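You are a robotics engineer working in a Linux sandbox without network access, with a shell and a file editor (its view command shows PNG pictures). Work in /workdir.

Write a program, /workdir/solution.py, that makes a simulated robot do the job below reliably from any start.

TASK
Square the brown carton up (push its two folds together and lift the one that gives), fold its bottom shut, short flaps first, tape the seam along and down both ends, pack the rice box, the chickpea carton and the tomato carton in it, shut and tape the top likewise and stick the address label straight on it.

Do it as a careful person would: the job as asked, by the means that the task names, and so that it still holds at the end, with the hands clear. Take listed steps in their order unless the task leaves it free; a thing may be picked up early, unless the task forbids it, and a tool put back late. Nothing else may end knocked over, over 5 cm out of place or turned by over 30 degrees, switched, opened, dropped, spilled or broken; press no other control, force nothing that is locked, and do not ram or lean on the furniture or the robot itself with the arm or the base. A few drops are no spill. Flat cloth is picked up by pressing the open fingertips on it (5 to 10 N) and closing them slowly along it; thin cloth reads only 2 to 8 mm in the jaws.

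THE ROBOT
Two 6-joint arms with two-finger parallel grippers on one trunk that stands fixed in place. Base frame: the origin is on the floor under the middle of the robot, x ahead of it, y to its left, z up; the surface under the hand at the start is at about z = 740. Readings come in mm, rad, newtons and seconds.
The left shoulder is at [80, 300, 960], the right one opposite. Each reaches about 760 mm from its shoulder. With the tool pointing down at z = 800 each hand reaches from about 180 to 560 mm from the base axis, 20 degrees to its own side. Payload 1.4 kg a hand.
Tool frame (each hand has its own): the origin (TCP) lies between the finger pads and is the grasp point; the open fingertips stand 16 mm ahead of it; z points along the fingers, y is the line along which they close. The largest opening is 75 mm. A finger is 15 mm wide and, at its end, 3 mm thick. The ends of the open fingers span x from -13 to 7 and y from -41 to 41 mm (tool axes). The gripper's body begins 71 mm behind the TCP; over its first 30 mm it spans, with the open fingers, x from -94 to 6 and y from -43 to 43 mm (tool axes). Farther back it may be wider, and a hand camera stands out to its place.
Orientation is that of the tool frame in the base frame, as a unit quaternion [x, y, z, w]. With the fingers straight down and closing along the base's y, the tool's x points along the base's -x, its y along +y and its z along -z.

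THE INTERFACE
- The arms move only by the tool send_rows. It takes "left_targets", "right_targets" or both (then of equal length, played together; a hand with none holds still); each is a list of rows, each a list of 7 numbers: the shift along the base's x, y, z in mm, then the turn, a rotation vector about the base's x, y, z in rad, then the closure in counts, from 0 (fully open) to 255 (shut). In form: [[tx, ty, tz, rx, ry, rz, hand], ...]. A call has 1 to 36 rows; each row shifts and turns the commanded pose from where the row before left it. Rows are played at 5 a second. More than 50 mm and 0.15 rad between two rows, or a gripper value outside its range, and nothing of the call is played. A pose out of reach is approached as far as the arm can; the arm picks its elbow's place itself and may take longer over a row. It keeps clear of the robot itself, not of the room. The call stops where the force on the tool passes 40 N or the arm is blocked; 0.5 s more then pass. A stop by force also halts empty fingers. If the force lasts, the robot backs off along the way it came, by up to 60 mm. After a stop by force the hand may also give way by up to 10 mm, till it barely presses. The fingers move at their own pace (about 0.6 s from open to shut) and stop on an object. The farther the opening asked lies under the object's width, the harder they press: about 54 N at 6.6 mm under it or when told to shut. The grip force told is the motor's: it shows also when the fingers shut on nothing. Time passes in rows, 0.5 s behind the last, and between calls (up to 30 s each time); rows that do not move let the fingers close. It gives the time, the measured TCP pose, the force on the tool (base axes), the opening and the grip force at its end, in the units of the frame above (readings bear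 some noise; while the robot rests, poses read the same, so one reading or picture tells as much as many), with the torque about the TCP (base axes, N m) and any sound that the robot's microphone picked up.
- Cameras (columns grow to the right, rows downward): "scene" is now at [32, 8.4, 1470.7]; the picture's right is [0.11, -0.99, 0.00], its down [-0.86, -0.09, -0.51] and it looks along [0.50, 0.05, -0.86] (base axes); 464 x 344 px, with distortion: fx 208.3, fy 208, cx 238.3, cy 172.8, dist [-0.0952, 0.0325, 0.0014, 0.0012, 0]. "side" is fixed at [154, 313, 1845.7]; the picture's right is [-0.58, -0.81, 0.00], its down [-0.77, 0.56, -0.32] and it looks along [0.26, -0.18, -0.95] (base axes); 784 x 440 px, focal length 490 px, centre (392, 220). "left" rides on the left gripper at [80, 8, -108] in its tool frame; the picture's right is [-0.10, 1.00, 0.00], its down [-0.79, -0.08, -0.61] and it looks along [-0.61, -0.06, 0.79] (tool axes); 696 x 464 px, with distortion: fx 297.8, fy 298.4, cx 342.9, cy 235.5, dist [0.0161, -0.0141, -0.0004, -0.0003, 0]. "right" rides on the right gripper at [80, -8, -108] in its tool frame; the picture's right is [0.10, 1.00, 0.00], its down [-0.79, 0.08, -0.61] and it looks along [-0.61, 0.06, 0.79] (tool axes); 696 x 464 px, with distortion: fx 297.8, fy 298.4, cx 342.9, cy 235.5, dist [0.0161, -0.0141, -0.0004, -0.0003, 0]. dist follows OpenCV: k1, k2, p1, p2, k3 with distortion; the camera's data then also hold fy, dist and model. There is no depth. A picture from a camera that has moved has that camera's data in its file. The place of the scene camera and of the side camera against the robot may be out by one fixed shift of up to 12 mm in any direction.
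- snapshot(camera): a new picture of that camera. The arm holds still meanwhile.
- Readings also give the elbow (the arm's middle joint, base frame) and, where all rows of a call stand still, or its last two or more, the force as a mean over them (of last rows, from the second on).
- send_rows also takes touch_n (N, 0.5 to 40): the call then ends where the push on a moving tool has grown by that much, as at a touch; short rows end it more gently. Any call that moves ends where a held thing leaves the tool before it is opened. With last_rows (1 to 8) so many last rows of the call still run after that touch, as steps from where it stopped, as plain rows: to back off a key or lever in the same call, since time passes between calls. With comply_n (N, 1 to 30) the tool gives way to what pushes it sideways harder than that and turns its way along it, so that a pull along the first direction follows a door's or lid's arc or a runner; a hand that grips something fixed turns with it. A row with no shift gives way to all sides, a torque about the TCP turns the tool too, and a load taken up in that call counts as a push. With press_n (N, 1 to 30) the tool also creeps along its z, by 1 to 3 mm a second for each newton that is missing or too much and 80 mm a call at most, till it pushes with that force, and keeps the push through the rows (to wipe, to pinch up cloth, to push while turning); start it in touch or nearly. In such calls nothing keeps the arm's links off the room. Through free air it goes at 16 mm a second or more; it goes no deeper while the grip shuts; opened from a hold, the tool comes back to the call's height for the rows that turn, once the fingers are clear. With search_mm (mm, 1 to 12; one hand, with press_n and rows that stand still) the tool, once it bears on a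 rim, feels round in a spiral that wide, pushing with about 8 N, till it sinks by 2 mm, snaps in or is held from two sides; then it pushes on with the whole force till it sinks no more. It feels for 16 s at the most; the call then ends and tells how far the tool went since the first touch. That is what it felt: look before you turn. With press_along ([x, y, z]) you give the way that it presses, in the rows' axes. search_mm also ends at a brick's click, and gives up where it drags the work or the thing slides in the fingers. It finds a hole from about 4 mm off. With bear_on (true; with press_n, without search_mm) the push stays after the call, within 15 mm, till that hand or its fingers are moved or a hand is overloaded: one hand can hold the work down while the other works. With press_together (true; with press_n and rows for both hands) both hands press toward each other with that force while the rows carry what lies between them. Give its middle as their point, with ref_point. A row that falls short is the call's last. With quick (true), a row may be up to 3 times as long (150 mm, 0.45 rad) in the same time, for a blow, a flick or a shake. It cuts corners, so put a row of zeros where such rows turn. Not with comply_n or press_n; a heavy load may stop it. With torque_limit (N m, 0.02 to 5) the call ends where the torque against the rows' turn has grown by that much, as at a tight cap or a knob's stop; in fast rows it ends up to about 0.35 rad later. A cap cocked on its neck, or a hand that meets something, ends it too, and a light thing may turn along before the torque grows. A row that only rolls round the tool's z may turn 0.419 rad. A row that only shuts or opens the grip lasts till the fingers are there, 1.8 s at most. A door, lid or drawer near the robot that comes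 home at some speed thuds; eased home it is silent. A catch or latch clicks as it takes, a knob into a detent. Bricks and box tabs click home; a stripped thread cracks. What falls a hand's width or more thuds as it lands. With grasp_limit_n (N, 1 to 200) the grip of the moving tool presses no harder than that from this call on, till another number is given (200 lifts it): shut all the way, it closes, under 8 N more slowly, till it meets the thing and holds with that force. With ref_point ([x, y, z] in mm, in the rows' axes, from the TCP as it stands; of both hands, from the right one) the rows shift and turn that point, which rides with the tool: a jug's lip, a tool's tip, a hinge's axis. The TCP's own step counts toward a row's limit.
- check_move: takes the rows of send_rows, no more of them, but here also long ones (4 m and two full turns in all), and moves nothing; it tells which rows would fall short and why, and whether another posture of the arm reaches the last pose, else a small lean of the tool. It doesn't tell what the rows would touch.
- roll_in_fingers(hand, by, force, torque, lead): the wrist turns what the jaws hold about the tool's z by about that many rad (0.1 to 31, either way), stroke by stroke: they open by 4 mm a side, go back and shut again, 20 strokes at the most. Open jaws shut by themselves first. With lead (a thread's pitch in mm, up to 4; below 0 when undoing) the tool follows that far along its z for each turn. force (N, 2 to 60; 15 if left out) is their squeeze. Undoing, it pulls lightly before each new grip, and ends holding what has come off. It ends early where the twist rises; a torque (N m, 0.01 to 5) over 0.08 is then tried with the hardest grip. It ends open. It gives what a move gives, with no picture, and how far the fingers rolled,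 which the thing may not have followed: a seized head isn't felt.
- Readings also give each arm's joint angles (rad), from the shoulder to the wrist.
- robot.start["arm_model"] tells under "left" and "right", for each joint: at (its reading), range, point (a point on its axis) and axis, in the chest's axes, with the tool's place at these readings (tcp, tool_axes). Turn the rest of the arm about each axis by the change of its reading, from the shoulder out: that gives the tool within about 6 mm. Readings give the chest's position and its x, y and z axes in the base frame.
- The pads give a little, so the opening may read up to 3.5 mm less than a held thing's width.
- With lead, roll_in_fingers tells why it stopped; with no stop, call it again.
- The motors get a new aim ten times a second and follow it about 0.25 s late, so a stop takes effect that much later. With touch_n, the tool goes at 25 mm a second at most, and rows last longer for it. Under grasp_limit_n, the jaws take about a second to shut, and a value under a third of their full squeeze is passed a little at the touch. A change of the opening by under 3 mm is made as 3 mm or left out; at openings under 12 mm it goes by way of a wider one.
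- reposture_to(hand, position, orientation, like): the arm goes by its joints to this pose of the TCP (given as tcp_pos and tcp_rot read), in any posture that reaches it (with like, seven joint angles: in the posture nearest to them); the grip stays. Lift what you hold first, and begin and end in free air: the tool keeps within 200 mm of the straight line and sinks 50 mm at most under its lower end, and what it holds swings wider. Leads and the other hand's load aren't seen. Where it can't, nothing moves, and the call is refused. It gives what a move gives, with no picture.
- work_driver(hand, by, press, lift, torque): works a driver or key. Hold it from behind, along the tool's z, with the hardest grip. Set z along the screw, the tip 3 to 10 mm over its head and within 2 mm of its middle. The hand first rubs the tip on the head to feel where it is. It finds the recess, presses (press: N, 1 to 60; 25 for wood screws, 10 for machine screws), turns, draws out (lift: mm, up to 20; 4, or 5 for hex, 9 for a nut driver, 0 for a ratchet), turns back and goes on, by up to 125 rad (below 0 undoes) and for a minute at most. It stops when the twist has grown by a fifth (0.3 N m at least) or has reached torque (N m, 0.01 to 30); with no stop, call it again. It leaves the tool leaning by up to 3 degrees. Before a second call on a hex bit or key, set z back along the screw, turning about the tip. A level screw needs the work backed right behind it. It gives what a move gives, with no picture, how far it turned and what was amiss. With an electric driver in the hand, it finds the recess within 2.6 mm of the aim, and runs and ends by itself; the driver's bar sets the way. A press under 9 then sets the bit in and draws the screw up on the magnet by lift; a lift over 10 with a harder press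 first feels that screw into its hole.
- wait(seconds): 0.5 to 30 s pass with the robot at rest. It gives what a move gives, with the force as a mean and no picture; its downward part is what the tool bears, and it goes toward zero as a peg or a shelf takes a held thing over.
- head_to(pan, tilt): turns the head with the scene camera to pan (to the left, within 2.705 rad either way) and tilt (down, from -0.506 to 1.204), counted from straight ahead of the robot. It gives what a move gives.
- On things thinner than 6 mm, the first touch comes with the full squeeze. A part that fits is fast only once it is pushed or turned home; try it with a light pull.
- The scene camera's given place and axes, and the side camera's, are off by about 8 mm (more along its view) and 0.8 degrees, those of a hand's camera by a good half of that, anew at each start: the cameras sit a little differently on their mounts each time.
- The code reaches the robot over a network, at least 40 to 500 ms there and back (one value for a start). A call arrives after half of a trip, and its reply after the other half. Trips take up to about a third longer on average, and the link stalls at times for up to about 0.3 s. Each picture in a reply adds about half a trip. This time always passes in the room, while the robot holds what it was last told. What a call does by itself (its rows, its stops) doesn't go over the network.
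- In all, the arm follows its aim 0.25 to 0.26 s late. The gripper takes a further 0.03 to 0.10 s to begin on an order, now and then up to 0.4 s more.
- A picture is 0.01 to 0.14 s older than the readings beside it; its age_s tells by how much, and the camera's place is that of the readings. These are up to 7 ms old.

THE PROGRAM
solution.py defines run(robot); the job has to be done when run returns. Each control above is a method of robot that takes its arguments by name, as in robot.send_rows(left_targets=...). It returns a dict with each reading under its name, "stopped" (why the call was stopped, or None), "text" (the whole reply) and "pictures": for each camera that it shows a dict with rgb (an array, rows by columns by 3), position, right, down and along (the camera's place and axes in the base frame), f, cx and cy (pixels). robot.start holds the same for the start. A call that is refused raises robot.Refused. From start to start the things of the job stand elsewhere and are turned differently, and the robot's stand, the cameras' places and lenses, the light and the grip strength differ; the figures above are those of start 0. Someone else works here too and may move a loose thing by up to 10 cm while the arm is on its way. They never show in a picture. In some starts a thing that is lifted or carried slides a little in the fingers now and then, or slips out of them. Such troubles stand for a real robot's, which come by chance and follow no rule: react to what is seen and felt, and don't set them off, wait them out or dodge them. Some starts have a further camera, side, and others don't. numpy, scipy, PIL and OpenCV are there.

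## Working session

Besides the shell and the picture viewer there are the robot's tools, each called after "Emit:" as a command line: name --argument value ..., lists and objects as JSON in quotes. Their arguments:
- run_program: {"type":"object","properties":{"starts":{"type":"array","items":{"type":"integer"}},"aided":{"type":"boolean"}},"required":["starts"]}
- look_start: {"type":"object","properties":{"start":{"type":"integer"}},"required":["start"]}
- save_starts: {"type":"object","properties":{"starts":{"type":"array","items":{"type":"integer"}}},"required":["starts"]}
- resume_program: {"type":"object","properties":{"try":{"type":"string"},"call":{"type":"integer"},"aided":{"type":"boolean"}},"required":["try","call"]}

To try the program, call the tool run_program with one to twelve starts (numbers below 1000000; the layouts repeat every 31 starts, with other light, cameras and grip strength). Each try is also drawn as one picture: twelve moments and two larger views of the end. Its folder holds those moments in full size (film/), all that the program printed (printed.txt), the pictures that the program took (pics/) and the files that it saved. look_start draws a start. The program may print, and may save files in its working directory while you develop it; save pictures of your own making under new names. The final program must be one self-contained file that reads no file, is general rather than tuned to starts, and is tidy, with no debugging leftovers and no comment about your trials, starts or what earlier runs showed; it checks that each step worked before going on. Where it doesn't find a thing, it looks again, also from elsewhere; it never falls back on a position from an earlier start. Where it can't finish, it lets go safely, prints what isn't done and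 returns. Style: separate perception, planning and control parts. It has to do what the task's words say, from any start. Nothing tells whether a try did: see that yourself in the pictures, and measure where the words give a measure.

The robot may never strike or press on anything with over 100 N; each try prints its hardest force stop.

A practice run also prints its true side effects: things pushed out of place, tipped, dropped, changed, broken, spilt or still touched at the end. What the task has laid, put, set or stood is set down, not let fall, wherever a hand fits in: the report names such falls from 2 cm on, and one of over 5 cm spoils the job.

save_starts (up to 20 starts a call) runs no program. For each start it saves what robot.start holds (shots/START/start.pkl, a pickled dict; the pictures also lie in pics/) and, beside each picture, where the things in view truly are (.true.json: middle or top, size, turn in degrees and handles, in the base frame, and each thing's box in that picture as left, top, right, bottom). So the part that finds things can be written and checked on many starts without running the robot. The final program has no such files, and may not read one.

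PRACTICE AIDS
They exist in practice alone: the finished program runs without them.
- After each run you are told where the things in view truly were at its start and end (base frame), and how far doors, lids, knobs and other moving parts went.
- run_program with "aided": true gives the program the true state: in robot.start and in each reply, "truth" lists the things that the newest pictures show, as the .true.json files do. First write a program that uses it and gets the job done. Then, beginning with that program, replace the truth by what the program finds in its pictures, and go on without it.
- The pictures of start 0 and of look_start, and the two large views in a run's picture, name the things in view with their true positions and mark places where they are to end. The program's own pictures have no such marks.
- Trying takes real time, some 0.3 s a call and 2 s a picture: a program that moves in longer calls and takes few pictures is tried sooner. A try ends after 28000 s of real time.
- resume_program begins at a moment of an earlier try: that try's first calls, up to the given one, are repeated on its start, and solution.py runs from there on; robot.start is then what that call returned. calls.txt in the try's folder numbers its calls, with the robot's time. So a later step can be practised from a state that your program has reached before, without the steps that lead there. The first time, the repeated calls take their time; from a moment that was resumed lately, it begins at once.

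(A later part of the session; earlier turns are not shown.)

View /workdir/runs/104_start420/film.png

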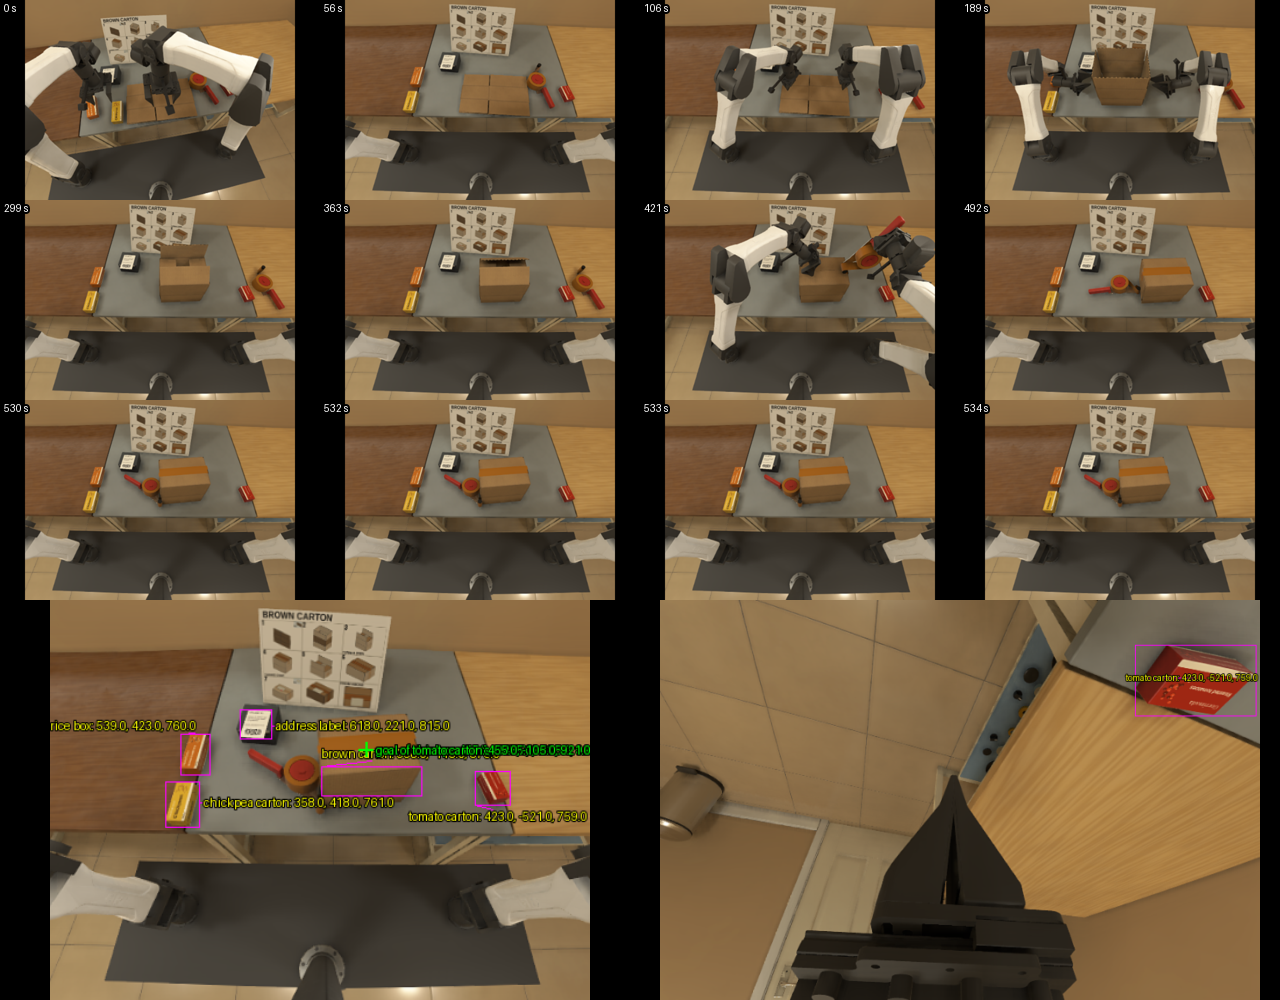

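View /workdir/runs/104_start423/film.png

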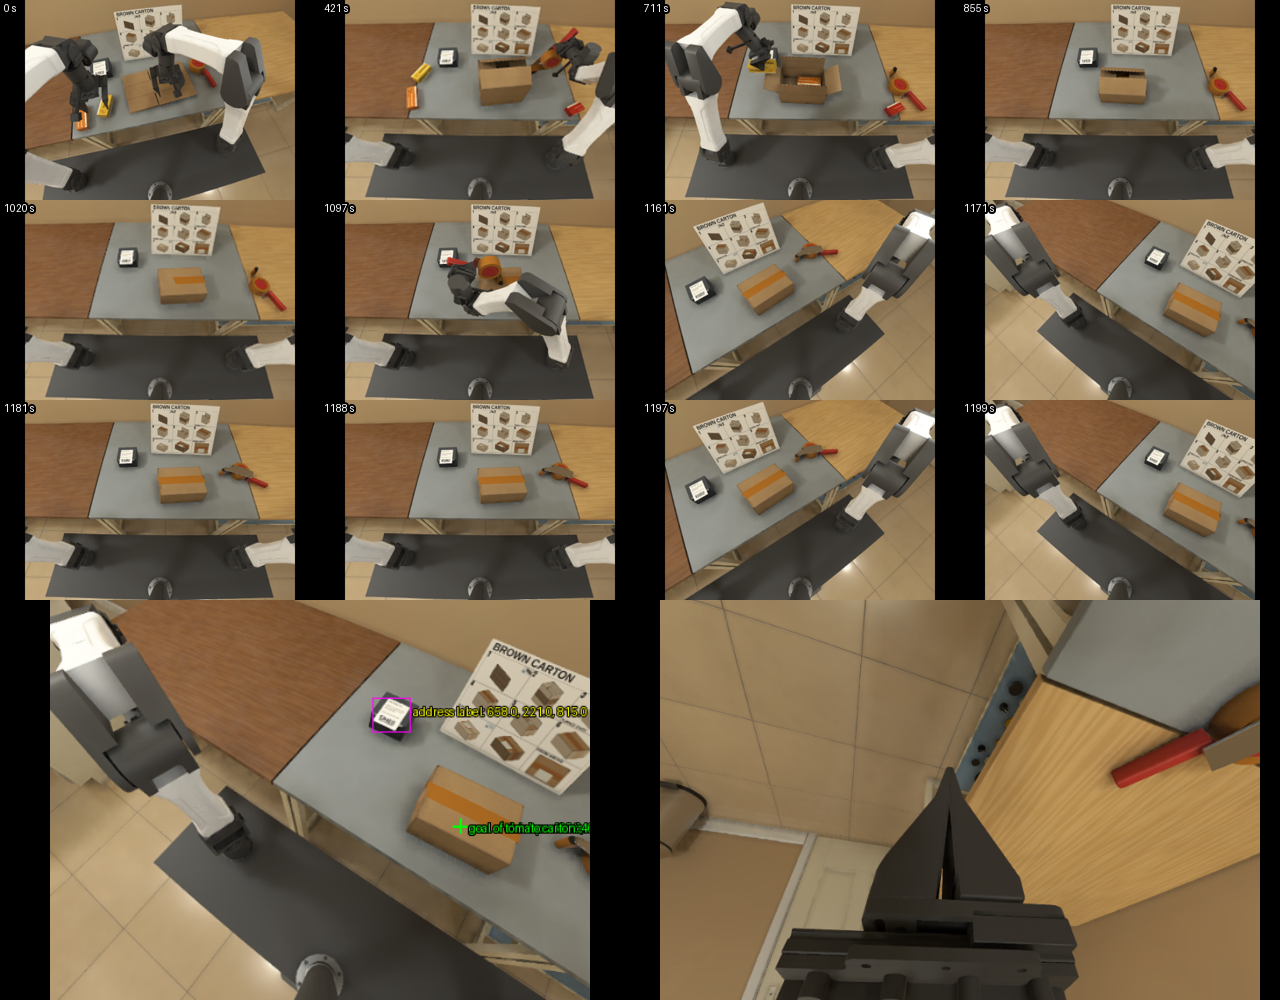

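View /workdir/runs/104_start430/film.png

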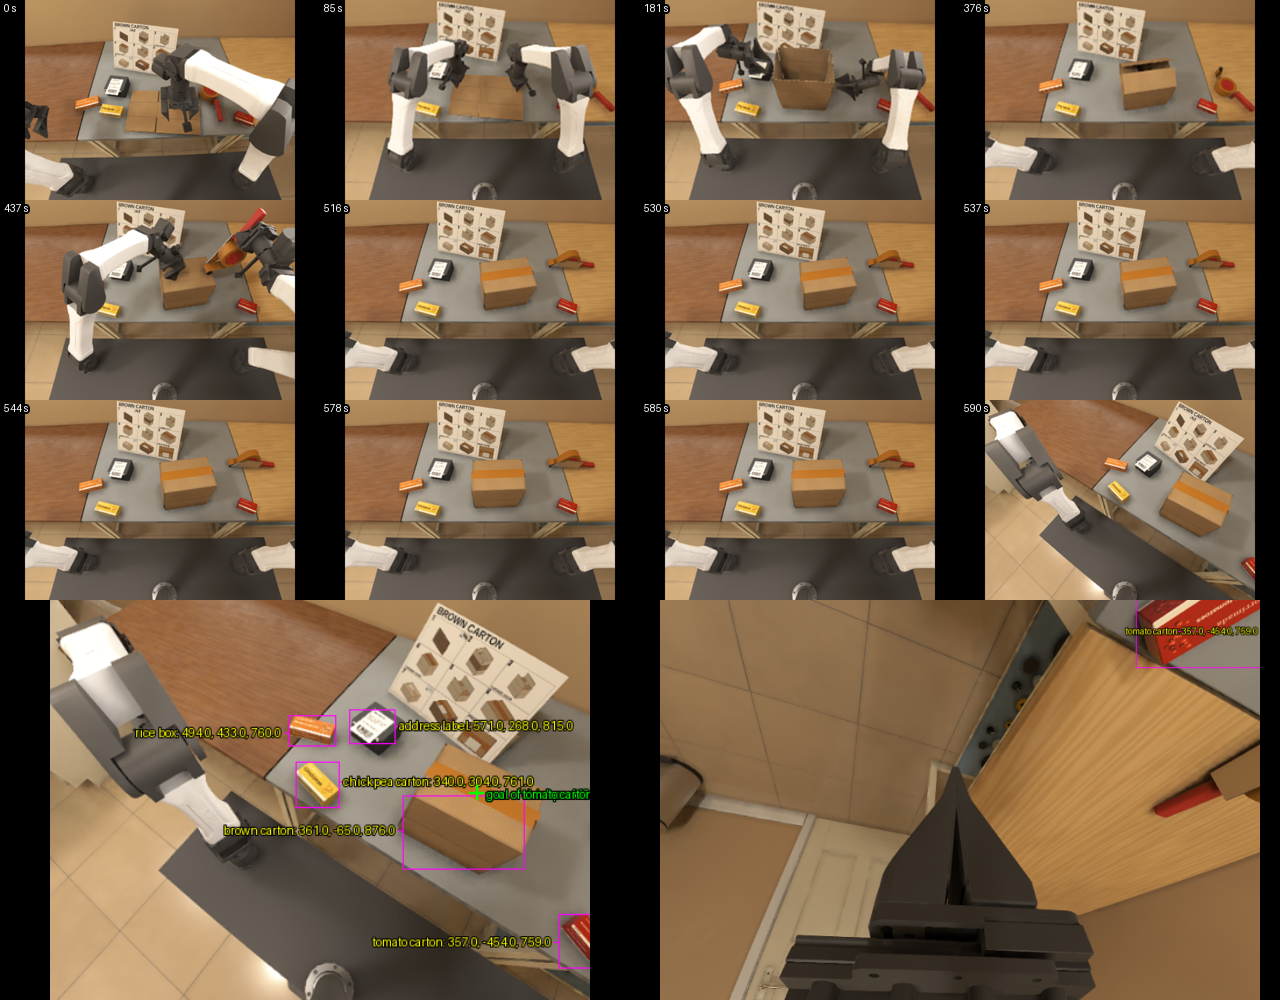

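```bash
cd /workdir; sed -n 312,466p src/30_job.py
```

```text
        opened = room.carton = plan.carton.but(flat=False, xy=plan.carton.centre + left * (drift["left"] @ left))
        self.rest("left")
        H.go("right", *[plan.bending(drift["right"], *step) for step in ((112, 7), (120, 6), (plan.BEYOND, 4))],
             speed=60, rest=2)
        H.go("right", *[plan.bending(drift["right"], *step) for step in ((120, 4), (110, 4), (100, 3), (97, 0, 15))], speed=60)
        H.shift("right", EZ * 30 - left * 60, speed=100)
        H.settle("right")
        self.confirm(opened, plan.carton)

    def transfer(self, planner, goal):
        """Clamps the carton between the hands and takes it to the goal."""
        H, room = self.hands, self.room
        if planner(room, goal).fit < 0.1:
            free = planner(room.imagined(room.carton, GUN, *ITEMS), goal).checked()
            for name in [name for name in (*ITEMS, GUN) if name in room.poses]:
                self.clear_away(name, np.vstack([Workplace.ZONE, free.spheres()]))
        plan = self.approach(lambda: planner(room, goal))
        (start, end), before = plan.ends, room.carton
        H.play(plan.paths, speed=60)
        tumbling = goal.tip != before.tip
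        way = [start, raised(start, 5)] + plan.way + [raised(end, k) for k in (4, 0, -2, -4)]
        if H.carry(way, plan.at, plan.force, plan.SLACK):
            H.play({h: [plan.at(h, raised(end, -4), 6), plan.at(h, end, plan.OUTSIDE + 12)] for h in HANDS}, speed=40)
            H.settle(*HANDS)
            self.confirm(goal, *goal.other_ways_up() * tumbling)
            return
        line, middle = unit(H.tip("left") - H.tip("right")) * vec(1, 1, 0), (H.tip("left") + H.tip("right")) / 2
        H.play({h: [(H.pose(h)[0] + line * SIDE[h] * 75, H.pose(h)[1])] for h in HANDS}, speed=120, rest=3)
        H.settle(*HANDS)
        states = [c.but(xy=middle, psi=heading(line)) for c in [before] + before.other_ways_up() * tumbling]
        self.eyes.find_carton(*states)
        self.rest(*HANDS)
        self.eyes.find_carton(*states)
        raise Dropped("the carton has left the hands")

    def bring(self, goal):
        for _ in range(3):
            if self.room.carton.distance(goal) > 22:
                self.transfer(carrying, goal)

    def bring_for(self, planner, places, enough):
        """Leaves the carton where it is if a plan fits there, or else brings it to the first place where one does."""
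        room = self.room
        cartons = [room.carton] + [room.carton.but(xy=xy, psi=psi) for xy, psi in places if xy[0] > room.edge + 65]
        self.bring(fittest((planner(room.imagined(carton)) for carton in cartons), enough).carton)
        self.rest(*HANDS)

    def tumble(self, planner, start, goal):
        """Gives the carton a quarter turn, from where it is if that is about the start and the hands can do it there."""
        room = self.room
        if room.carton.distance(start) > 70 or planner(room.imagined(room.carton, GUN, *ITEMS), goal).fit < 0.15:
            self.bring(start)
        self.transfer(planner, goal)

    def stand(self):
        room, place = self.room, self.workplace
        if room.carton.tip == 0:
            self.tumble(Standing, place.side, place.standing)

    def turn_over(self):
        room = self.room
        if room.carton.tip == 90:
            self.turning = fittest((Turning(room, xy) for xy in Turning.PLACES), 0.55).checked()
            self.tumble(Carrying, self.turning.first, self.turning.side)
        if room.carton.tip != 270:
            self.tumble(Carrying, self.turning.side.but(tip=room.carton.tip), self.turning.upright)

    # ---- flaps

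    def arrived(self, hand, pose, what):
        if self.hands.pose(hand)[0][2] > pose[0][2] + 20:
            raise Failure("a %s flap did not go down" % what)

    def fold_short(self):
        H, room, angles = self.hands, self.room, np.linspace(-22, 152, 11)
        for _ in range(3):
            if abs(room.carton.skew) > 7 or Creasing(room, angles).fit < 0.1:
                self.transfer(carrying, self.workplace.standing)
        plan = self.approach(lambda: Creasing(room, angles))
        paths, room.carton = plan.paths, plan.carton
        H.play({h: paths[h][:4] for h in HANDS}, speed=30)
        self.eyes.peek()  # DEV
        H.play({h: paths[h][4:] for h in HANDS}, speed=70)
        for hand in HANDS:
            self.arrived(hand, paths[hand][-1], "short")
            H.go(hand, *short_flap_path(hand, room.carton, Creasing.HOME), speed=60, rest=1)
            self.eyes.peek()  # DEV
            H.go(hand, paths[hand][-1], speed=80)
        H.play({h: paths[h][-2:3:-2] + [raised(paths[h][2], 50)] for h in HANDS}, speed=120)
        H.settle(*HANDS)
        self.confirm(room.carton.but(short=Carton.CREASED))

    def fold_long(self):
        room = self.room
        if max(room.carton.long) == 0:
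            self.bring_for(Closing, Taping.PLACES, 0.6)
        for away in (-1, 1):
            if room.carton.long[away > 0] == 0:
                self.bring_for(lambda imagined: Bending(imagined, away), Taping.PLACES, 0.25)
                self.bend(away)
            if room.carton.long[away > 0] < Carton.FOLDED:
                self.fold(HeldFolding if away > 0 and room.carton.tip == 90 else lambda r: Folding(r, away))

    def fold(self, planner):
        H = self.hands
        self.bring_for(planner, Taping.PLACES, 0.25)
        plan = self.approach(lambda: planner(self.room))
        if "right" in plan.paths:
            down = plan.paths["right"]
            H.go("right", down[1], pressed(down[2], 4), speed=60)
            H.bear("right", down[3], 10)
        H.go("left", plan.paths["left"][1], *plan.arc, speed=70)
        self.crease(plan)

    def bend(self, away):
        H, plan = self.hands, self.approach(lambda: Bending(self.room, away))
        H.go("left", plan.at(0), speed=60, rest=1)
        width = H.grip("left", 0, rest=4, grasp_limit_n=200)
        self.eyes.peek()  # DEV
        if width > 8:
            H.grip("left", plan.opening)
            H.go("left", plan.at(0, 55), speed=80)
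            raise Failure("a long flap is not between the fingers")
        through = H.go("left", *[plan.at(angle) for angle in plan.ANGLES], speed=50, rest=2)
        self.eyes.peek()  # DEV
        H.go("left", plan.at(58), plan.at(Carton.BENT), speed=60)
        H.grip("left", 36)
        H.go("left", plan.at(Carton.BENT, 55), speed=80)
        H.settle("left")
        self.rest("left")
        self.confirm(plan.carton.with_long_flap(away, Carton.BENT * (1.0 if through else 0.65)), plan.carton)

    def crease(self, plan):
        """Presses a long flap home and lets it go."""
        H, pose = self.hands, plan.arc[-1][:2]
        H.bear("left", pose, 10)
        self.eyes.peek()  # DEV
        self.arrived("left", pose, "long")
        if H.pose("left")[0][2] < pose[0][2] - 22:
            raise Failure("a long flap is not under the fingertips")
        H.play({hand: [H.goal[hand], raised(H.goal[hand], 80)] for hand in plan.paths}, speed=120)
        H.settle(*plan.paths)
        self.rest(*HANDS)
        self.confirm(plan.carton.with_long_flap(plan.away, Carton.FOLDED))
        if self.room.carton.distance(plan.carton) > 45:
            self.room.carton = self.room.carton.with_long_flap(plan.away, Carton.BENT)
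            raise Failure("the carton has slid from under the fingertips")

    def spread(self):
        H, room = self.hands, self.room
        if room.carton.short == 0:
            self.bring_for(Filling, Filling.PLACES, 0.6)
        paths = self.approach(lambda: Spreading(room)).paths
        H.play(paths, speed=90, rest=1)
        H.play({h: [raised(paths[h][-2], 20), raised(paths[h][-3], 70)] for h in HANDS}, speed=120)
```

```bash
cd /workdir; cat src/20_control.py; for s in 420 423 430 419; do echo == $s; grep -v "s send_rows$\|s snapshot$\|s head_to$" runs/104_start$s/calls.txt | tail -5; done
```

```text
# ---------------------------------------------------------------- control

class Hands:
    """Plays paths on both arms. A waypoint is a pose, with a list of (force, tool point) if the tool is to push."""

    def __init__(self, robot, room):
        self.robot, self.room = robot, room
        self.read = robot.start
        self.aim = {h: self.pose(h) for h in HANDS}
        self.goal = dict(self.aim)
        self.closure = {h: 0 for h in HANDS}
        self.weight = {h: [] for h in HANDS}
        self.held = {h: NOTHING for h in HANDS}

    def load(self, hand, spheres=NOTHING, weight=()):
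        """Tells what a hand holds: its spheres and its (force, point) in the tool frame."""
        self.held[hand], self.weight[hand] = spheres, list(weight)

    def pose(self, hand):
        return (np.array(self.read[hand + "_tcp_pos"], float),
                Rot.from_quat(self.read[hand + "_tcp_rot"]).as_matrix())

    def tip(self, hand):
        return compose(self.pose(hand), (TIP, np.eye(3)))[0]

    def span(self):
        return np.linalg.norm(self.tip("left") - self.tip("right"))

    def force(self, hand):  # DEV
        return np.array(self.read[hand + "_ft_force"], float)  # DEV

    def opening(self, hand):
        return float(self.read[hand + "_opening"])

    def heard(self):
        """The sounds of the last call."""
        return " ".join(line[6:] for line in self.read["text"].splitlines() if line.startswith("heard"))

    def set_opening(self, hand, mm):
        """The opening that the next rows of this hand ask for."""
        self.closure[hand] = int(np.clip(round(255 * (1 - mm / 75.0)), 0, 255))

    def command(self, hand, waypoint):
        return ARM[hand].pushing(*waypoint[:2], self.weight[hand] + (waypoint[2] if len(waypoint) > 2 else []))

    def rows(self, paths, speed, spin):
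        """Rows for each hand; the hands pass their waypoints together."""
        rows = {h: [] for h in paths}
        at = {h: self.aim[h] for h in paths}
        for k in range(max(len(p) for p in paths.values())):
            steps = {}
            for h, path in paths.items():
                p, R = self.command(h, path[min(k, len(path) - 1)])
                steps[h] = np.concatenate([p - at[h][0], rotvec(R @ at[h][1].T)])
                at[h] = p, R
            n = max(max(np.linalg.norm(s[:3]) / min(speed / 5, 48), np.linalg.norm(s[3:]) / min(spin / 5, 0.145))
                    for s in steps.values())
            n = max(1, int(np.ceil(n - 1e-6)))
            for h, s in steps.items():
                rows[h] += [s / n] * n
        return rows

    def send(self, rows, **options):
        """One call of the robot. True if all rows were played."""
        self.read = self.robot.send_rows(**options, **{
            h + "_targets": [[float(x) for x in row] + [self.closure[h]] for row in r] for h, r in rows.items()})
        ended = bool(self.read["stopped"]) or "out of reach" in self.read["text"]
        for h, r in rows.items():
            if ended or "press_n" in options:
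                self.aim[h] = self.goal[h] = self.pose(h)
            else:
                for row in r:
                    self.aim[h] = self.aim[h][0] + row[:3], Rot.from_rotvec(row[3:]).as_matrix() @ self.aim[h][1]
        self.trace(rows)  # DEV
        for h in HANDS:
            if len(self.held[h]) and (self.opening(h) < 12 or "left the tool" in self.read["text"]):
                self.load(h)
                raise Dropped("the %s hand lost what it held" % h)
        return not ended

    def play(self, paths, speed=200.0, spin=0.7, rest=0, **options):
        """Moves the hands through their waypoints. True if they went all the way."""
        rows = {h: r + [np.zeros(6)] * rest for h, r in self.rows(paths, speed, spin).items()}
        self.goal.update({h: path[-1][:2] for h, path in paths.items()})
        return all(self.send({h: r[first:first + 36] for h, r in rows.items()}, **options)
                   for first in range(0, len(next(iter(rows.values()))), 36))

    def carry(self, poses, tool_for, force, slack):
        """Both hands press on what is between them and take it through these poses, one to a row.
        False if they come closer by the slack: then it has left them."""
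        spans = []
        for part in [poses[:1] * 8] + [poses[k:k + 5] for k in range(0, len(poses) - 1, 4)]:
            rows = {}
            for h in HANDS:
                way = [compose(tool_for(h, pose), compose(inverse(tool_for(h, part[0])), part[0])) for pose in part]
                rows[h] = [np.concatenate([b[0] - a[0], rotvec(b[1] @ a[1].T)]) for a, b in zip(way, way[1:])]
            middle = part[0][0] - self.pose("right")[0]
            through = self.send(rows, press_n=force, press_together=True, ref_point=middle.tolist())
            spans.append(self.span())
            self.tilt(part)  # DEV
            if not through or spans[-1] < max(spans[-3:]) - slack:
                print('   SLIP', np.array(spans))  # DEV
                return False
        print('   spans', np.array(spans).round().astype(int))  # DEV
        return True

    def go(self, hand, *waypoints, **options):
        return self.play({hand: list(waypoints)}, **options)

    def shift(self, hand, d, **options):
        return self.go(hand, (self.goal[hand][0] + d, self.goal[hand][1]), **options)

    def bear(self, hand, pose, force):
        """Presses the fingertips down on what lies at about that pose, whatever its height."""
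        for _ in range(2):
            self.go(hand, pressed(pose, force), speed=60, rest=1)
            pose = raised(pose, self.tip(hand)[2] - (pose[0] + pose[1] @ TIP)[2])

    def grip(self, hand, mm, rest=3, **options):
        """Opens or shuts the fingers where they are; gives the opening."""
        self.set_opening(hand, mm)
        self.send({hand: [np.zeros(6)] * (rest + 1)}, **options)
        return self.opening(hand)

    def settle(self, *hands):
        """In free air: lets the next rows make up what the tool lies off its goal."""
        for h in hands:
            self.aim[h] = self.command(h, self.pose(h))

    def spheres(self, hand):
        return spheres_at(hand, [self.pose(hand)], self.opening(hand), self.held[hand])[0]

    def move(self, hand, pose, *without):
        """Takes a hand to a pose on a path that is clear of the room, but for the named things."""
        other = HANDS[hand == "left"]
        opening = max(self.opening(hand), 75 * (1 - self.closure[hand] / 255))
        for _ in range(2):
            q = route(hand, ARM[hand].joints(self.pose(hand)), ARM[hand].joints(pose), opening, self.held[hand],
                      self.room.boxes(*without), self.spheres(other))
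            if q is None:
                raise Failure("no free way for the %s hand" % hand)
            through = self.play({hand: thinned(list(zip(*ARM[hand].place(q[:-1]))) + [pose])}, speed=240.0)
            self.settle(hand)
            if through or np.linalg.norm(self.pose(hand)[0] - pose[0]) < 12:
                self.goal[hand] = pose
                return
        raise Failure("the %s hand was held up on its way" % hand)

    def picture(self, camera):
        reply = self.robot.snapshot(camera=camera)
        self.seen(camera, reply)  # DEV
        return reply["pictures"][camera]


def thinned(poses):
    """Leaves out poses that are less than a row apart."""
    kept = [poses[0]]
    for pose, after in zip(poses[1:], poses[2:]):
        if np.linalg.norm(after[0] - kept[-1][0]) > 46 or np.linalg.norm(rotvec(after[1] @ kept[-1][1].T)) > 0.135:
            kept.append(pose)
    return kept + poses[1:][-1:]
== 420
== 423
== 430
== 419
```

```bash
cd /workdir; sed -n 215,262p runs/104_start420/calls.txt | tr '\n' ';'; echo; echo; sed -n 560,610p runs/104_start423/calls.txt | tr '\n' ';'; echo; echo; sed -n 245,295p runs/104_start430/calls.txt | tr '\n' ';'; echo; echo;  sed -n 185,215p runs/104_start419/calls.txt | tr '\n' ';'; ls runs/104_start430/pics | grep png | tail -32 | tr '\n' ' '
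```

```text
215 448.1 s snapshot;216 457.1 s send_rows;217 460.3 s send_rows;218 461.2 s send_rows;219 463.0 s send_rows;220 464.6 s send_rows;221 465.5 s send_rows;222 466.7 s send_rows;223 468.1 s send_rows;224 470.0 s send_rows;225 471.4 s send_rows;226 473.3 s send_rows;227 480.8 s send_rows;228 482.4 s send_rows;229 483.5 s send_rows;230 491.5 s send_rows;231 491.5 s snapshot;232 492.8 s head_to;233 492.9 s snapshot;234 496.4 s head_to;235 496.4 s snapshot;236 503.4 s send_rows;237 507.4 s send_rows;238 508.8 s head_to;239 508.8 s snapshot;240 510.3 s send_rows;241 512.3 s send_rows;242 513.6 s send_rows;243 515.0 s send_rows;244 516.3 s send_rows;245 517.5 s send_rows;246 519.6 s send_rows;247 519.7 s snapshot;248 525.3 s send_rows;249 529.4 s send_rows;250 529.5 s snapshot;251 530.2 s snapshot;252 530.5 s snapshot;253 531.2 s snapshot;254 531.5 s snapshot;255 532.2 s snapshot;256 532.3 s snapshot;257 533.0 s snapshot;258 533.1 s snapshot;259 533.9 s snapshot;260 534.0 s snapshot;

560 1139.6 s send_rows;561 1148.5 s send_rows;562 1149.8 s send_rows;563 1154.0 s send_rows;564 1154.1 s snapshot;565 1155.5 s head_to;566 1155.6 s snapshot;567 1159.2 s head_to;568 1159.3 s snapshot;569 1161.3 s head_to;570 1161.4 s snapshot;571 1163.8 s head_to;572 1163.9 s snapshot;573 1166.2 s head_to;574 1166.3 s snapshot;575 1168.3 s head_to;576 1168.4 s snapshot;577 1170.8 s head_to;578 1170.9 s snapshot;579 1173.0 s head_to;580 1173.0 s snapshot;581 1173.5 s snapshot;582 1175.6 s head_to;583 1175.7 s snapshot;584 1178.2 s head_to;585 1178.2 s snapshot;586 1180.3 s head_to;587 1180.4 s snapshot;588 1180.6 s snapshot;589 1182.7 s head_to;590 1182.7 s snapshot;591 1185.1 s head_to;592 1185.4 s snapshot;593 1187.4 s head_to;594 1187.5 s snapshot;595 1187.6 s snapshot;596 1189.7 s head_to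;597 1189.8 s snapshot;598 1192.2 s head_to;599 1192.3 s snapshot;600 1194.3 s head_to;601 1194.4 s snapshot;602 1194.6 s snapshot;603 1196.7 s head_to;604 1196.7 s snapshot;605 1199.1 s head_to;606 1199.2 s snapshot;

245 523.2 s snapshot;246 525.3 s head_to;247 525.4 s snapshot;248 527.7 s head_to;249 527.8 s snapshot;250 529.8 s head_to;251 529.8 s snapshot;252 530.2 s snapshot;253 532.2 s head_to;254 532.3 s snapshot;255 534.6 s head_to;256 534.7 s snapshot;257 536.7 s head_to;258 536.8 s snapshot;259 537.1 s snapshot;260 539.2 s head_to;261 539.3 s snapshot;262 541.7 s head_to;263 541.7 s snapshot;264 543.6 s head_to;265 543.7 s snapshot;266 549.2 s send_rows;267 553.2 s send_rows;268 553.3 s snapshot;269 554.7 s send_rows;270 556.7 s send_rows;271 558.1 s send_rows;272 559.5 s send_rows;273 560.7 s send_rows;274 562.7 s send_rows;275 562.8 s snapshot;276 567.8 s send_rows;277 571.6 s send_rows;278 571.7 s snapshot;279 573.8 s head_to;280 573.9 s snapshot;281 576.2 s head_to;282 576.3 s snapshot;283 578.2 s head_to;284 578.3 s snapshot;285 578.5 s snapshot;286 580.5 s head_to;287 580.6 s snapshot;288 583.0 s head_to;289 583.0 s snapshot;290 585.0 s head_to;291 585.1 s snapshot;292 585.2 s snapshot;293 587.3 s head_to;294 587.4 s snapshot;295 589.8 s head_to;

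185 424.3 s snapshot;186 425.9 s head_to;187 426.1 s snapshot;188 431.4 s send_rows;189 432.6 s send_rows;190 434.4 s send_rows;191 436.1 s send_rows;192 442.5 s send_rows;193 444.2 s send_rows;194 446.6 s send_rows;195 448.1 s head_to;196 448.3 s snapshot;197 454.3 s send_rows;198 454.4 s snapshot;199 456.3 s send_rows;200 456.4 s snapshot;201 458.3 s send_rows;202 461.0 s send_rows;203 462.0 s send_rows;204 464.0 s send_rows;205 465.5 s send_rows;206 469.8 s send_rows;207 471.2 s send_rows;208 472.9 s send_rows;209 474.6 s send_rows;210 476.0 s send_rows;211 478.9 s send_rows;212 479.0 s snapshot;213 484.8 s send_rows;214 485.0 s snapshot;215 486.7 s send_rows;244_scene.png 247_scene.png 265_scene.png 267_scene.png 269_scene.png 271_scene.png 273_scene.png 275_scene.png 277_scene.png 279_scene.png 281_scene.png 282_scene.png 284_scene.png 286_scene.png 288_scene.png 289_scene.png 291_scene.png 293_scene.png 295_scene.png 298_scene.png 305_scene.png 308_scene.png 310_scene.png 312_scene.png 314_scene.png 315_scene.png 317_scene.png 319_scene.png 321_scene.png 322_scene.png 324_scene.png 326_scene.png 
```

```bash
cd /workdir; sed -n 215,246p runs/104_start430/calls.txt | tr '\n' ';'; echo; sed -n 535,564p runs/104_start423/calls.txt | tr '\n' ';'; echo;  sed -n 165,186p runs/104_start419/calls.txt | tr '\n' ';'; echo; for s in 419 420 423 430; do ls runs/104_start$s/pics | grep png | tail -48 | tr '\n' ' '; echo; done; cat runs/104_start430/pics/265_scene.json | head -c 600; cat ev.py; cat t_edge.py
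```

```text
215 460.9 s snapshot;216 463.6 s send_rows;217 464.6 s send_rows;218 464.6 s snapshot;219 472.5 s send_rows;220 475.9 s send_rows;221 477.7 s send_rows;222 479.1 s send_rows;223 480.0 s send_rows;224 481.3 s send_rows;225 482.7 s send_rows;226 484.1 s send_rows;227 485.4 s send_rows;228 487.0 s send_rows;229 489.2 s send_rows;230 495.8 s send_rows;231 499.1 s send_rows;232 507.0 s send_rows;233 508.4 s send_rows;234 511.3 s send_rows;235 511.4 s snapshot;236 512.7 s head_to;237 512.8 s snapshot;238 516.3 s head_to;239 516.4 s snapshot;240 518.4 s head_to;241 518.5 s snapshot;242 520.9 s head_to;243 520.9 s snapshot;244 523.2 s head_to;245 523.2 s snapshot;246 525.3 s head_to;
535 1092.8 s send_rows;536 1093.8 s send_rows;537 1093.9 s snapshot;538 1096.3 s send_rows;539 1097.3 s send_rows;540 1097.4 s snapshot;541 1100.1 s send_rows;542 1101.1 s send_rows;543 1101.2 s snapshot;544 1103.6 s send_rows;545 1104.6 s send_rows;546 1104.7 s snapshot;547 1112.3 s send_rows;548 1115.7 s send_rows;549 1116.7 s send_rows;550 1118.5 s send_rows;551 1119.8 s send_rows;552 1120.8 s send_rows;553 1122.0 s send_rows;554 1123.4 s send_rows;555 1125.2 s send_rows;556 1126.4 s send_rows;557 1127.8 s send_rows;558 1130.0 s send_rows;559 1136.6 s send_rows;560 1139.6 s send_rows;561 1148.5 s send_rows;562 1149.8 s send_rows;563 1154.0 s send_rows;564 1154.1 s snapshot;
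165 391.7 s send_rows;166 391.8 s snapshot;167 392.3 s snapshot;168 393.0 s snapshot;169 396.9 s send_rows;170 397.0 s snapshot;171 398.8 s send_rows;172 398.9 s snapshot;173 400.8 s send_rows;174 403.5 s send_rows;175 404.5 s send_rows;176 406.4 s send_rows;177 407.8 s send_rows;178 414.6 s send_rows;179 415.8 s send_rows;180 418.8 s send_rows;181 419.0 s snapshot;182 420.4 s head_to;183 420.6 s snapshot;184 424.2 s head_to;185 424.3 s snapshot;186 425.9 s head_to;
000_right.png 000_scene.png 000_side.png 001_left.png 002_right.png 007_scene.png 010_left.png 012_left.png 026_scene.png 029_right.png 031_right.png 046_scene.png 047_scene.png 052_scene.png 060_scene.png 064_scene.png 089_scene.png 093_scene.png 105_scene.png 112_scene.png 121_scene.png 124_scene.png 132_scene.png 137_scene.png 146_scene.png 148_scene.png 154_scene.png 156_scene.png 165_scene.png 168_scene.png 175_scene.png 182_scene.png 194_scene.png 195_scene.png 196_scene.png 198_right.png 200_right.png 210_scene.png 212_scene.png 214_scene.png 216_scene.png 225_scene.png 227_right.png 229_right.png 242_scene.png 244_right.png 246_right.png 259_scene.png 
050_right.png 065_scene.png 066_scene.png 070_scene.png 078_scene.png 081_scene.png 105_scene.png 109_scene.png 121_scene.png 127_scene.png 136_scene.png 139_scene.png 147_scene.png 152_scene.png 161_scene.png 163_scene.png 169_scene.png 171_scene.png 181_scene.png 184_scene.png 195_scene.png 196_scene.png 197_scene.png 199_right.png 201_right.png 211_scene.png 218_scene.png 227_scene.png 234_scene.png 237_scene.png 240_scene.png 243_scene.png 260_scene.png 262_scene.png 264_scene.png 268_scene.png 276_scene.png 279_scene.png 280_scene.png 281_scene.png 282_scene.png 283_scene.png 284_scene.png 285_scene.png 286_scene.png 287_scene.png 288_scene.png 289_scene.png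 
464_scene.png 467_scene.png 468_scene.png 470_right.png 472_right.png 481_scene.png 488_scene.png 497_scene.png 503_scene.png 506_scene.png 509_scene.png 512_scene.png 532_scene.png 533_scene.png 534_scene.png 536_right.png 538_right.png 547_scene.png 554_scene.png 563_scene.png 569_scene.png 572_scene.png 575_scene.png 578_scene.png 596_scene.png 598_scene.png 600_scene.png 602_scene.png 604_scene.png 606_scene.png 608_scene.png 610_scene.png 612_scene.png 613_scene.png 615_scene.png 617_scene.png 619_scene.png 620_scene.png 622_scene.png 624_scene.png 626_scene.png 627_scene.png 629_scene.png 631_scene.png 633_scene.png 634_scene.png 636_scene.png 638_scene.png 
160_scene.png 170_scene.png 173_scene.png 180_scene.png 186_scene.png 197_scene.png 198_scene.png 200_scene.png 202_scene.png 204_right.png 206_right.png 216_scene.png 223_scene.png 232_scene.png 238_scene.png 241_scene.png 244_scene.png 247_scene.png 265_scene.png 267_scene.png 269_scene.png 271_scene.png 273_scene.png 275_scene.png 277_scene.png 279_scene.png 281_scene.png 282_scene.png 284_scene.png 286_scene.png 288_scene.png 289_scene.png 291_scene.png 293_scene.png 295_scene.png 298_scene.png 305_scene.png 308_scene.png 310_scene.png 312_scene.png 314_scene.png 315_scene.png 317_scene.png 319_scene.png 321_scene.png 322_scene.png 324_scene.png 326_scene.png 
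{"position": [27.4, -0.1, 1466.3], "right": [-0.0014, -1.0, 0.0], "down": [-0.8904, 0.0012, -0.4553], "along": [0.4553, -0.0006, -0.8904], "f": 251.9, "cx": 238.3, "cy": 172.8, "fy": 251.5, "dist": [-0.0952, 0.0325, 0.0014, 0.0012, 0], "model": "radial", "age_s": 0.014}import sys; sys.path.insert(0,'/workdir')
exec(open('/workdir/lib.py').read())
import pickle,builtins
class FH(Hands):
    def __init__(s,d,room):
        s.read=d['read']; s.room=room; s.held=d['held']; s.d=d
        class R: head_to=lambda *a,**k:None
        s.robot=R()
    def picture(s,cam): return s.d['pic']
def load_room(st):
    room=Room(); vars(room).update(st); room.poses=dict(room.poses); c=st['carton'] and dict(st['carton'])
    room.carton=c and Carton(c.pop('centre'),**c); return room
Eyes.count=lambda s:None
LAST={}
Eyes.told=lambda s,name,x,*a: LAST.update(x=np.array(x),a=[float(v) for v in a if np.isscalar(v)])
Eyes.told_carton=lambda s,*a: LAST.setdefault('fits',[]).append(a)
Eyes.told_roller=lambda s,*a:None
def eyes_at(run,n):
    d=pic(run,n); room=load_room(d['room']); E=Eyes(FH(d,room),room)
    sts=sorted(glob.glob(rundir(run)+'/state*.pkl')); st=pickle.load(open(sts[1],'rb'))
    vars(E).update(st['eyes']); E.pan=0.0
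    return E,d
def draw(view,solids,im=None,col=(0,255,0),z=1):
    if im is None: im=cv2.resize(np.clip(view.rgb[...,::-1],0,255).astype(np.uint8),None,fx=z,fy=z,interpolation=cv2.INTER_CUBIC)
    for s in solids: cv2.polylines(im,[cv2.convexHull(np.round((view.project(s)+0.5)*z-0.5).astype(np.int32))],True,col,1)
    return im
def evim(e,z=1): return cv2.resize(cv2.cvtColor((e*127+128).clip(0,255).astype(np.uint8),cv2.COLOR_GRAY2BGR),None,fx=z,fy=z,interpolation=cv2.INTER_NEAREST)
exec(open('/workdir/ev.py').read())
import re,time
cases=[]
for f in sorted(glob.glob('runs/*/log.txt')):
    run=f.split('/')[1]
    if int(run[:3])<75: continue
    L=open(f).read().split('\n')
    for i,l in enumerate(L):
        if l.startswith("!!! Dropped('the") and 'hand lost' in l:
            for j in range(i,min(i+14,len(L)-1)):
                m=re.match(r'\s*(\d+) picture scene',L[j])
                if m and L[j+1].strip().startswith('saw'):
                    nm={'tape':GUN,'rice':RICE,'chic':CHICKPEA,'toma':TOMATO}[L[j+1].split()[1]]
                    cases.append((run,int(m.group(1)),nm)); break
print(len(cases)); ims=[]
for run,n,name in cases:
    try: E,d=eyes_at(run,n)
    except Exception as e: print(run,n,'skip',type(e)); continue
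    if run=='101_start366': E.room.carton=E.room.carton.but(xy=(445.3,-55),psi=113.4)
    v,c=E.scene(); t0=time.time()
    ly=E.sighting(name,v,c); la=LAST['a']
    res=[E.sighting(name,v,c,p)+(LAST['a'],) for p in E.room.postures(name)]
    k=int(np.argmax([r[0] for r in res])); t=d['truth'].get({GUN:'red tape gun'}.get(name,name))
    print(run,n,name[:4],'lying',round(ly[0]),int(ly[1]),np.round(la[:2],2).tolist(),'| edge',[round(r[0]) for r in res],int(res[k][1]),np.round(res[k][3][:2],2).tolist(),'tilt',t and t['tilt'],'EDGE' if res[k][0]>ly[0] and res[k][1] else '',round(time.time()-t0,1))
    if res[k][0]>ly[0]*0.93:
        im=draw(v,[s for _,ss in appearance(name,res[k][2],E.room.sizes.get(name)) for s in ss],z=3); u,w=(v.project(res[k][2][0])*3).astype(int)
        im=np.pad(im,((150,150),(150,150),(0,0))); ims.append(im[w:w+300,u:u+300])
ims+=[ims[0]*0]*(-len(ims)%5)
cv2.imwrite('v/a.png',np.vstack([np.hstack(ims[i:i+5]) for i in range(0,len(ims),5)]))
```

```bash
cd /workdir; cat src/12_things.py
```

```text
# ---------------------------------------------------------------- planning: the things of the job

RICE, CHICKPEA, TOMATO, GUN, FEEDER = "rice box", "chickpea carton", "tomato carton", "tape gun", "label feeder"
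ITEMS = {RICE: (135, 56, 40), CHICKPEA: (125, 56, 42), TOMATO: (95, 54, 38)}
HAND_FOR = {RICE: "left", CHICKPEA: "left", TOMATO: "right", GUN: "right"}

# The gun's frame, as it lies: x to its nose, z up, the origin in the middle of its outline.
GUN_PARTS = [Box((-89, -17, 0), (128, 26, 36)), Box((36, 7.5, 0), (104, 104, 58)), Box((112, -30, 0), (82, 62, 58))]
GUN_HEIGHT, GUN_WEIGHT, GUN_MASS_CENTRE = 29.0, 4.4, vec(20, 0, 0)
ROLLER, ROLLER_RADIUS, ROLL_RADIUS = vec(141.5, -50.5, 0), 12.0, 55.0

# The feeder in the frame of the label that lies on it: y away from the label's free end.
LABEL = (76.0, 114.0)
FEEDER_HEIGHT = 75.0
FEEDER_PARTS = [Box((0, 26, -37.5), (120, 118, 75)), Box((0, 0, 0), LABEL + (3,))]


class Carton:
    """The carton's measures and where it is. Its frame: x along the seams, y from its top to its bottom."""
    LENGTH, WIDTH, BOARD, FLAP = 240.0, 170.0, 3.5, 85.0
    LONG_HINGE, END = 50.5, 123.5

    SPREAD, CREASED, BENT, FOLDED = -48.0, 92.0, 40.0, 50.0  # the angles to which flaps spring back

    def __init__(self, xy, psi, tip=0, flat=False, shut=0, short=0.0, long=(0.0, 0.0), skew=0.0):
        """psi: heading of its x. tip: 0, 180 or 360 on a side, 90 bottom up, 270 upright. shut: how many ends are taped.
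        short, long: how far the upper flaps are folded in, of the long ones the near one first.
        skew: how far the end walls are out of square, as they can be till a flap is folded."""
        self.psi, self.tip, self.flat, self.shut, self.short, self.long = psi, tip, flat, shut, short, long
        self.limp = not (flat or shut or short)
        self.skew = skew * self.limp
        self.folded, self.open = min(long) > 0, (tip, shut) in ((90, 0), (270, 1))
        self.left = turn(EZ, psi)[:, 0]
        self.ahead = np.cross(self.left, EZ)
        self.axes = turn(EZ, psi) @ turn(EX, tip)
        flaps = [self.BOARD / 2 if shut > k else 68.0 if self.folded and shut == k else self.FLAP for k in (0, 1)]
        bottom, top = self.LONG_HINGE + vec(*flaps)
        if flat:
            self.local = Box((-self.WIDTH / 2, 0, 0), (self.LENGTH + self.WIDTH, bottom + top, 14))
        else:
            self.local = Box((0, (bottom - top) / 2, 0),
                             (self.LENGTH + 2 * self.BOARD, bottom + top, self.WIDTH + 2 * self.BOARD))
        self.centre = vec(xy[0], xy[1], TABLE - np.min(self.local.corners() @ self.axes[2]))
        self.pose = self.centre, self.axes
        self.box = self.local.moved(self.pose)
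        self.rim = self.centre[2] + self.LONG_HINGE + self.BOARD / 2  # the upper face when it stands shut

    def but(self, **changes):
        return Carton(**{**dict(xy=self.centre, psi=self.psi, tip=self.tip, flat=self.flat, shut=self.shut,
                                short=self.short, long=self.long, skew=self.skew), **changes})

    def taped(self):
        return self.but(shut=1 if self.tip == 90 else 2, short=0.0, long=(0.0, 0.0))

    def untaped(self):
        return self.but(shut=0 if self.tip == 90 else 1, short=self.CREASED, long=(self.FOLDED,) * 2)

    def other_ways_up(self):
        return [self.but(tip=tip) for tip in ((90, 180, 270, 360) if self.shut else (0, 90)) if tip != self.tip]

    def with_long_flap(self, away, angle):
        return self.but(long=(self.long[0], angle) if away > 0 else (angle, self.long[1]))

    def distance(self, other):
        """How far a corner lies at most from that of the carton in another place."""
        return np.linalg.norm(self.box.corners() - other.box.corners(), axis=1).max()

    def point(self, left, ahead, height):
        """A point by its offsets from the carton's middle and its height in the base frame."""
        return self.centre * vec(1, 1, 0) + self.left * left + self.ahead * ahead + EZ * height

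    def offsets(self, point):
        """How far a point lies to the left of the middle of the upper face, ahead of it and over it."""
        d = point - self.point(0, 0, self.rim)
        return vec(d @ self.left, d @ self.ahead, d[2])

    def parts(self):
        overhang = Box(self.box.centre - self.left * self.overhang(self.WIDTH), 2 * self.box.half, self.box.axes)
        return [self.box] + [overhang] * (self.tip == 0) + [self.short_flap(side, self.short) for side in (1, -1) if self.short < 0]

    def overhang(self, height):
        """How far it leans out to the right at a height, while it lies on its side."""
        return max(height * np.sin(np.radians(self.skew)), 0.0) * (self.tip == 0)

    def solids(self):
        """The corners of its convex parts."""
        if self.flat:
            return [Box(self.point(-self.WIDTH / 2, 0, TABLE + 4), (2 * self.local.half[0] + 3, 2 * self.local.half[1], 8), self.psi).corners()]
        if self.open and not self.limp:
            flaps = [self.short_flap(side, self.short) for side in (1, -1)] + list(map(self.long_flap, (-1, 1), self.long))
            return [part.corners() for part in [self.body()] + flaps]
        corners = self.local.corners()
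        corners = corners + (corners[:, 2:] + self.local.half[2] * (self.tip == 0)) * (turn(EY, -self.skew) @ EZ - EZ)
        return [corners @ self.axes.T + self.centre]

    def body(self):
        """All of the standing carton that is below its upper flaps."""
        height = self.rim - TABLE
        return Box(self.point(0, 0, TABLE + height / 2), 2 * self.local.half * vec(1, 0, 0) + vec(0, self.WIDTH + 7, height), self.psi)

    def inside(self):
        return Box(self.point(0, 0, TABLE + 30), (self.LENGTH, self.WIDTH, 50), self.psi)

    def on_long_flap(self, away, angle, along, out):
        """A point of the upper far (away = 1) or near (away = -1) long flap when that is folded in by the angle."""
        up = EZ * np.cos(np.radians(angle)) - self.ahead * away * np.sin(np.radians(angle))
        return self.point(along, away * self.WIDTH / 2, self.rim - self.BOARD / 2) + up * out

    def on_short_flap(self, side, angle, across, out):
        """A point of the upper left (side = 1) or right (side = -1) short flap when that is folded in by the angle."""
        up = EZ * np.cos(np.radians(angle)) - self.left * side * np.sin(np.radians(angle))
        return self.point(side * self.LENGTH / 2, across, self.rim - 1.5 * self.BOARD) + up * out

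    def short_flap(self, side, angle):
        return Box(self.on_short_flap(side, angle, 0, self.FLAP / 2), (self.BOARD, self.WIDTH, self.FLAP),
                   turn(self.ahead, side * angle) @ turn(EZ, self.psi))

    def shell(self):
        """The walls and the flaps of the open carton."""
        height = 2 * self.LONG_HINGE
        return [part for k in (1, -1) for part in (
            Box(self.point(0, k * (self.WIDTH + self.BOARD) / 2, self.centre[2] + self.FLAP / 2),
                (self.LENGTH, self.BOARD, height + self.FLAP), self.psi),
            Box(self.point(k * (self.LENGTH + self.BOARD) / 2, 0, self.centre[2]), (self.BOARD, self.WIDTH, height), self.psi),
            self.short_flap(k, self.short))]

    def long_flap(self, away, angle):
        return Box(self.on_long_flap(away, angle, 0, self.FLAP / 2), (self.LENGTH, self.BOARD, self.FLAP),
                   turn(self.left, -away * angle) @ turn(EZ, self.psi))


class Room:
    """Where everything is believed to be."""
    FIXED = [Box((800, 0, TABLE - 100), (1200, 2400, 200)), Box((0, 0, 850), (320, 830, 84)),
             Box((0, 0, 1200), (70, 70, 700)), Box((60, 300, 930), (110, 110, 130)), Box((60, -300, 930), (110, 110, 130))]

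    def __init__(self):
        self.poses = {}
        self.sizes = dict(ITEMS)  # length, width and height as each item lies
        self.carton = None
        self.edge = 250.0  # the table's front

    def imagined(self, carton, *without):
        """The room as it would be with that carton and without the named things."""
        room = copy.copy(self)
        room.carton, room.poses = carton, {name: pose for name, pose in self.poses.items() if name not in without}
        return room

    @property
    def carton_in_way(self):
        return self.carton is not None and not self.carton.flat

    def parts(self, name):
        return {GUN: GUN_PARTS, FEEDER: FEEDER_PARTS}.get(name) or [Box((0, 0, 0), self.sizes[name])]

    def boxes(self, *without):
        """The obstacles but for the named ones."""
        found = [part.moved(pose) for name, pose in self.poses.items() if name not in without for part in self.parts(name)]
        if "carton" not in without:
            found += self.carton.parts() if self.carton else [Box((600, 0, TABLE), (800, 1600, 160))]
        back = Box((self.edge + 600, -50, TABLE + 200), (400, 560, 400))
        return found + [back] + self.FIXED[("table" in without):]

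    def postures(self, name):
        """The ways in which a thing can stand, as poses in the frame in which it would lie."""
        if name in ITEMS:
            return [(EZ * (self.sizes[name][0] - self.sizes[name][2]) / 2, turn(EY, 90))]
        turns = [turn(EY, -nose_up) @ turn(EX, roll) for roll, nose_up in ((90, 6), (-90, 20), (-90, -5), (-90, -30))]
        return [(EZ * (ROLL_RADIUS - GUN_HEIGHT) - R @ GUN_PARTS[1].centre, R) for R in turns]

    def lay_on_side(self, name):
        length, width, height = self.sizes[name]
        self.sizes[name], self.poses[name] = (length, height, width), raised(self.poses[name], (width - height) / 2)

    def spheres(self, name, pose):
        return np.vstack([part.moved(pose).spheres() for part in self.parts(name)])
```

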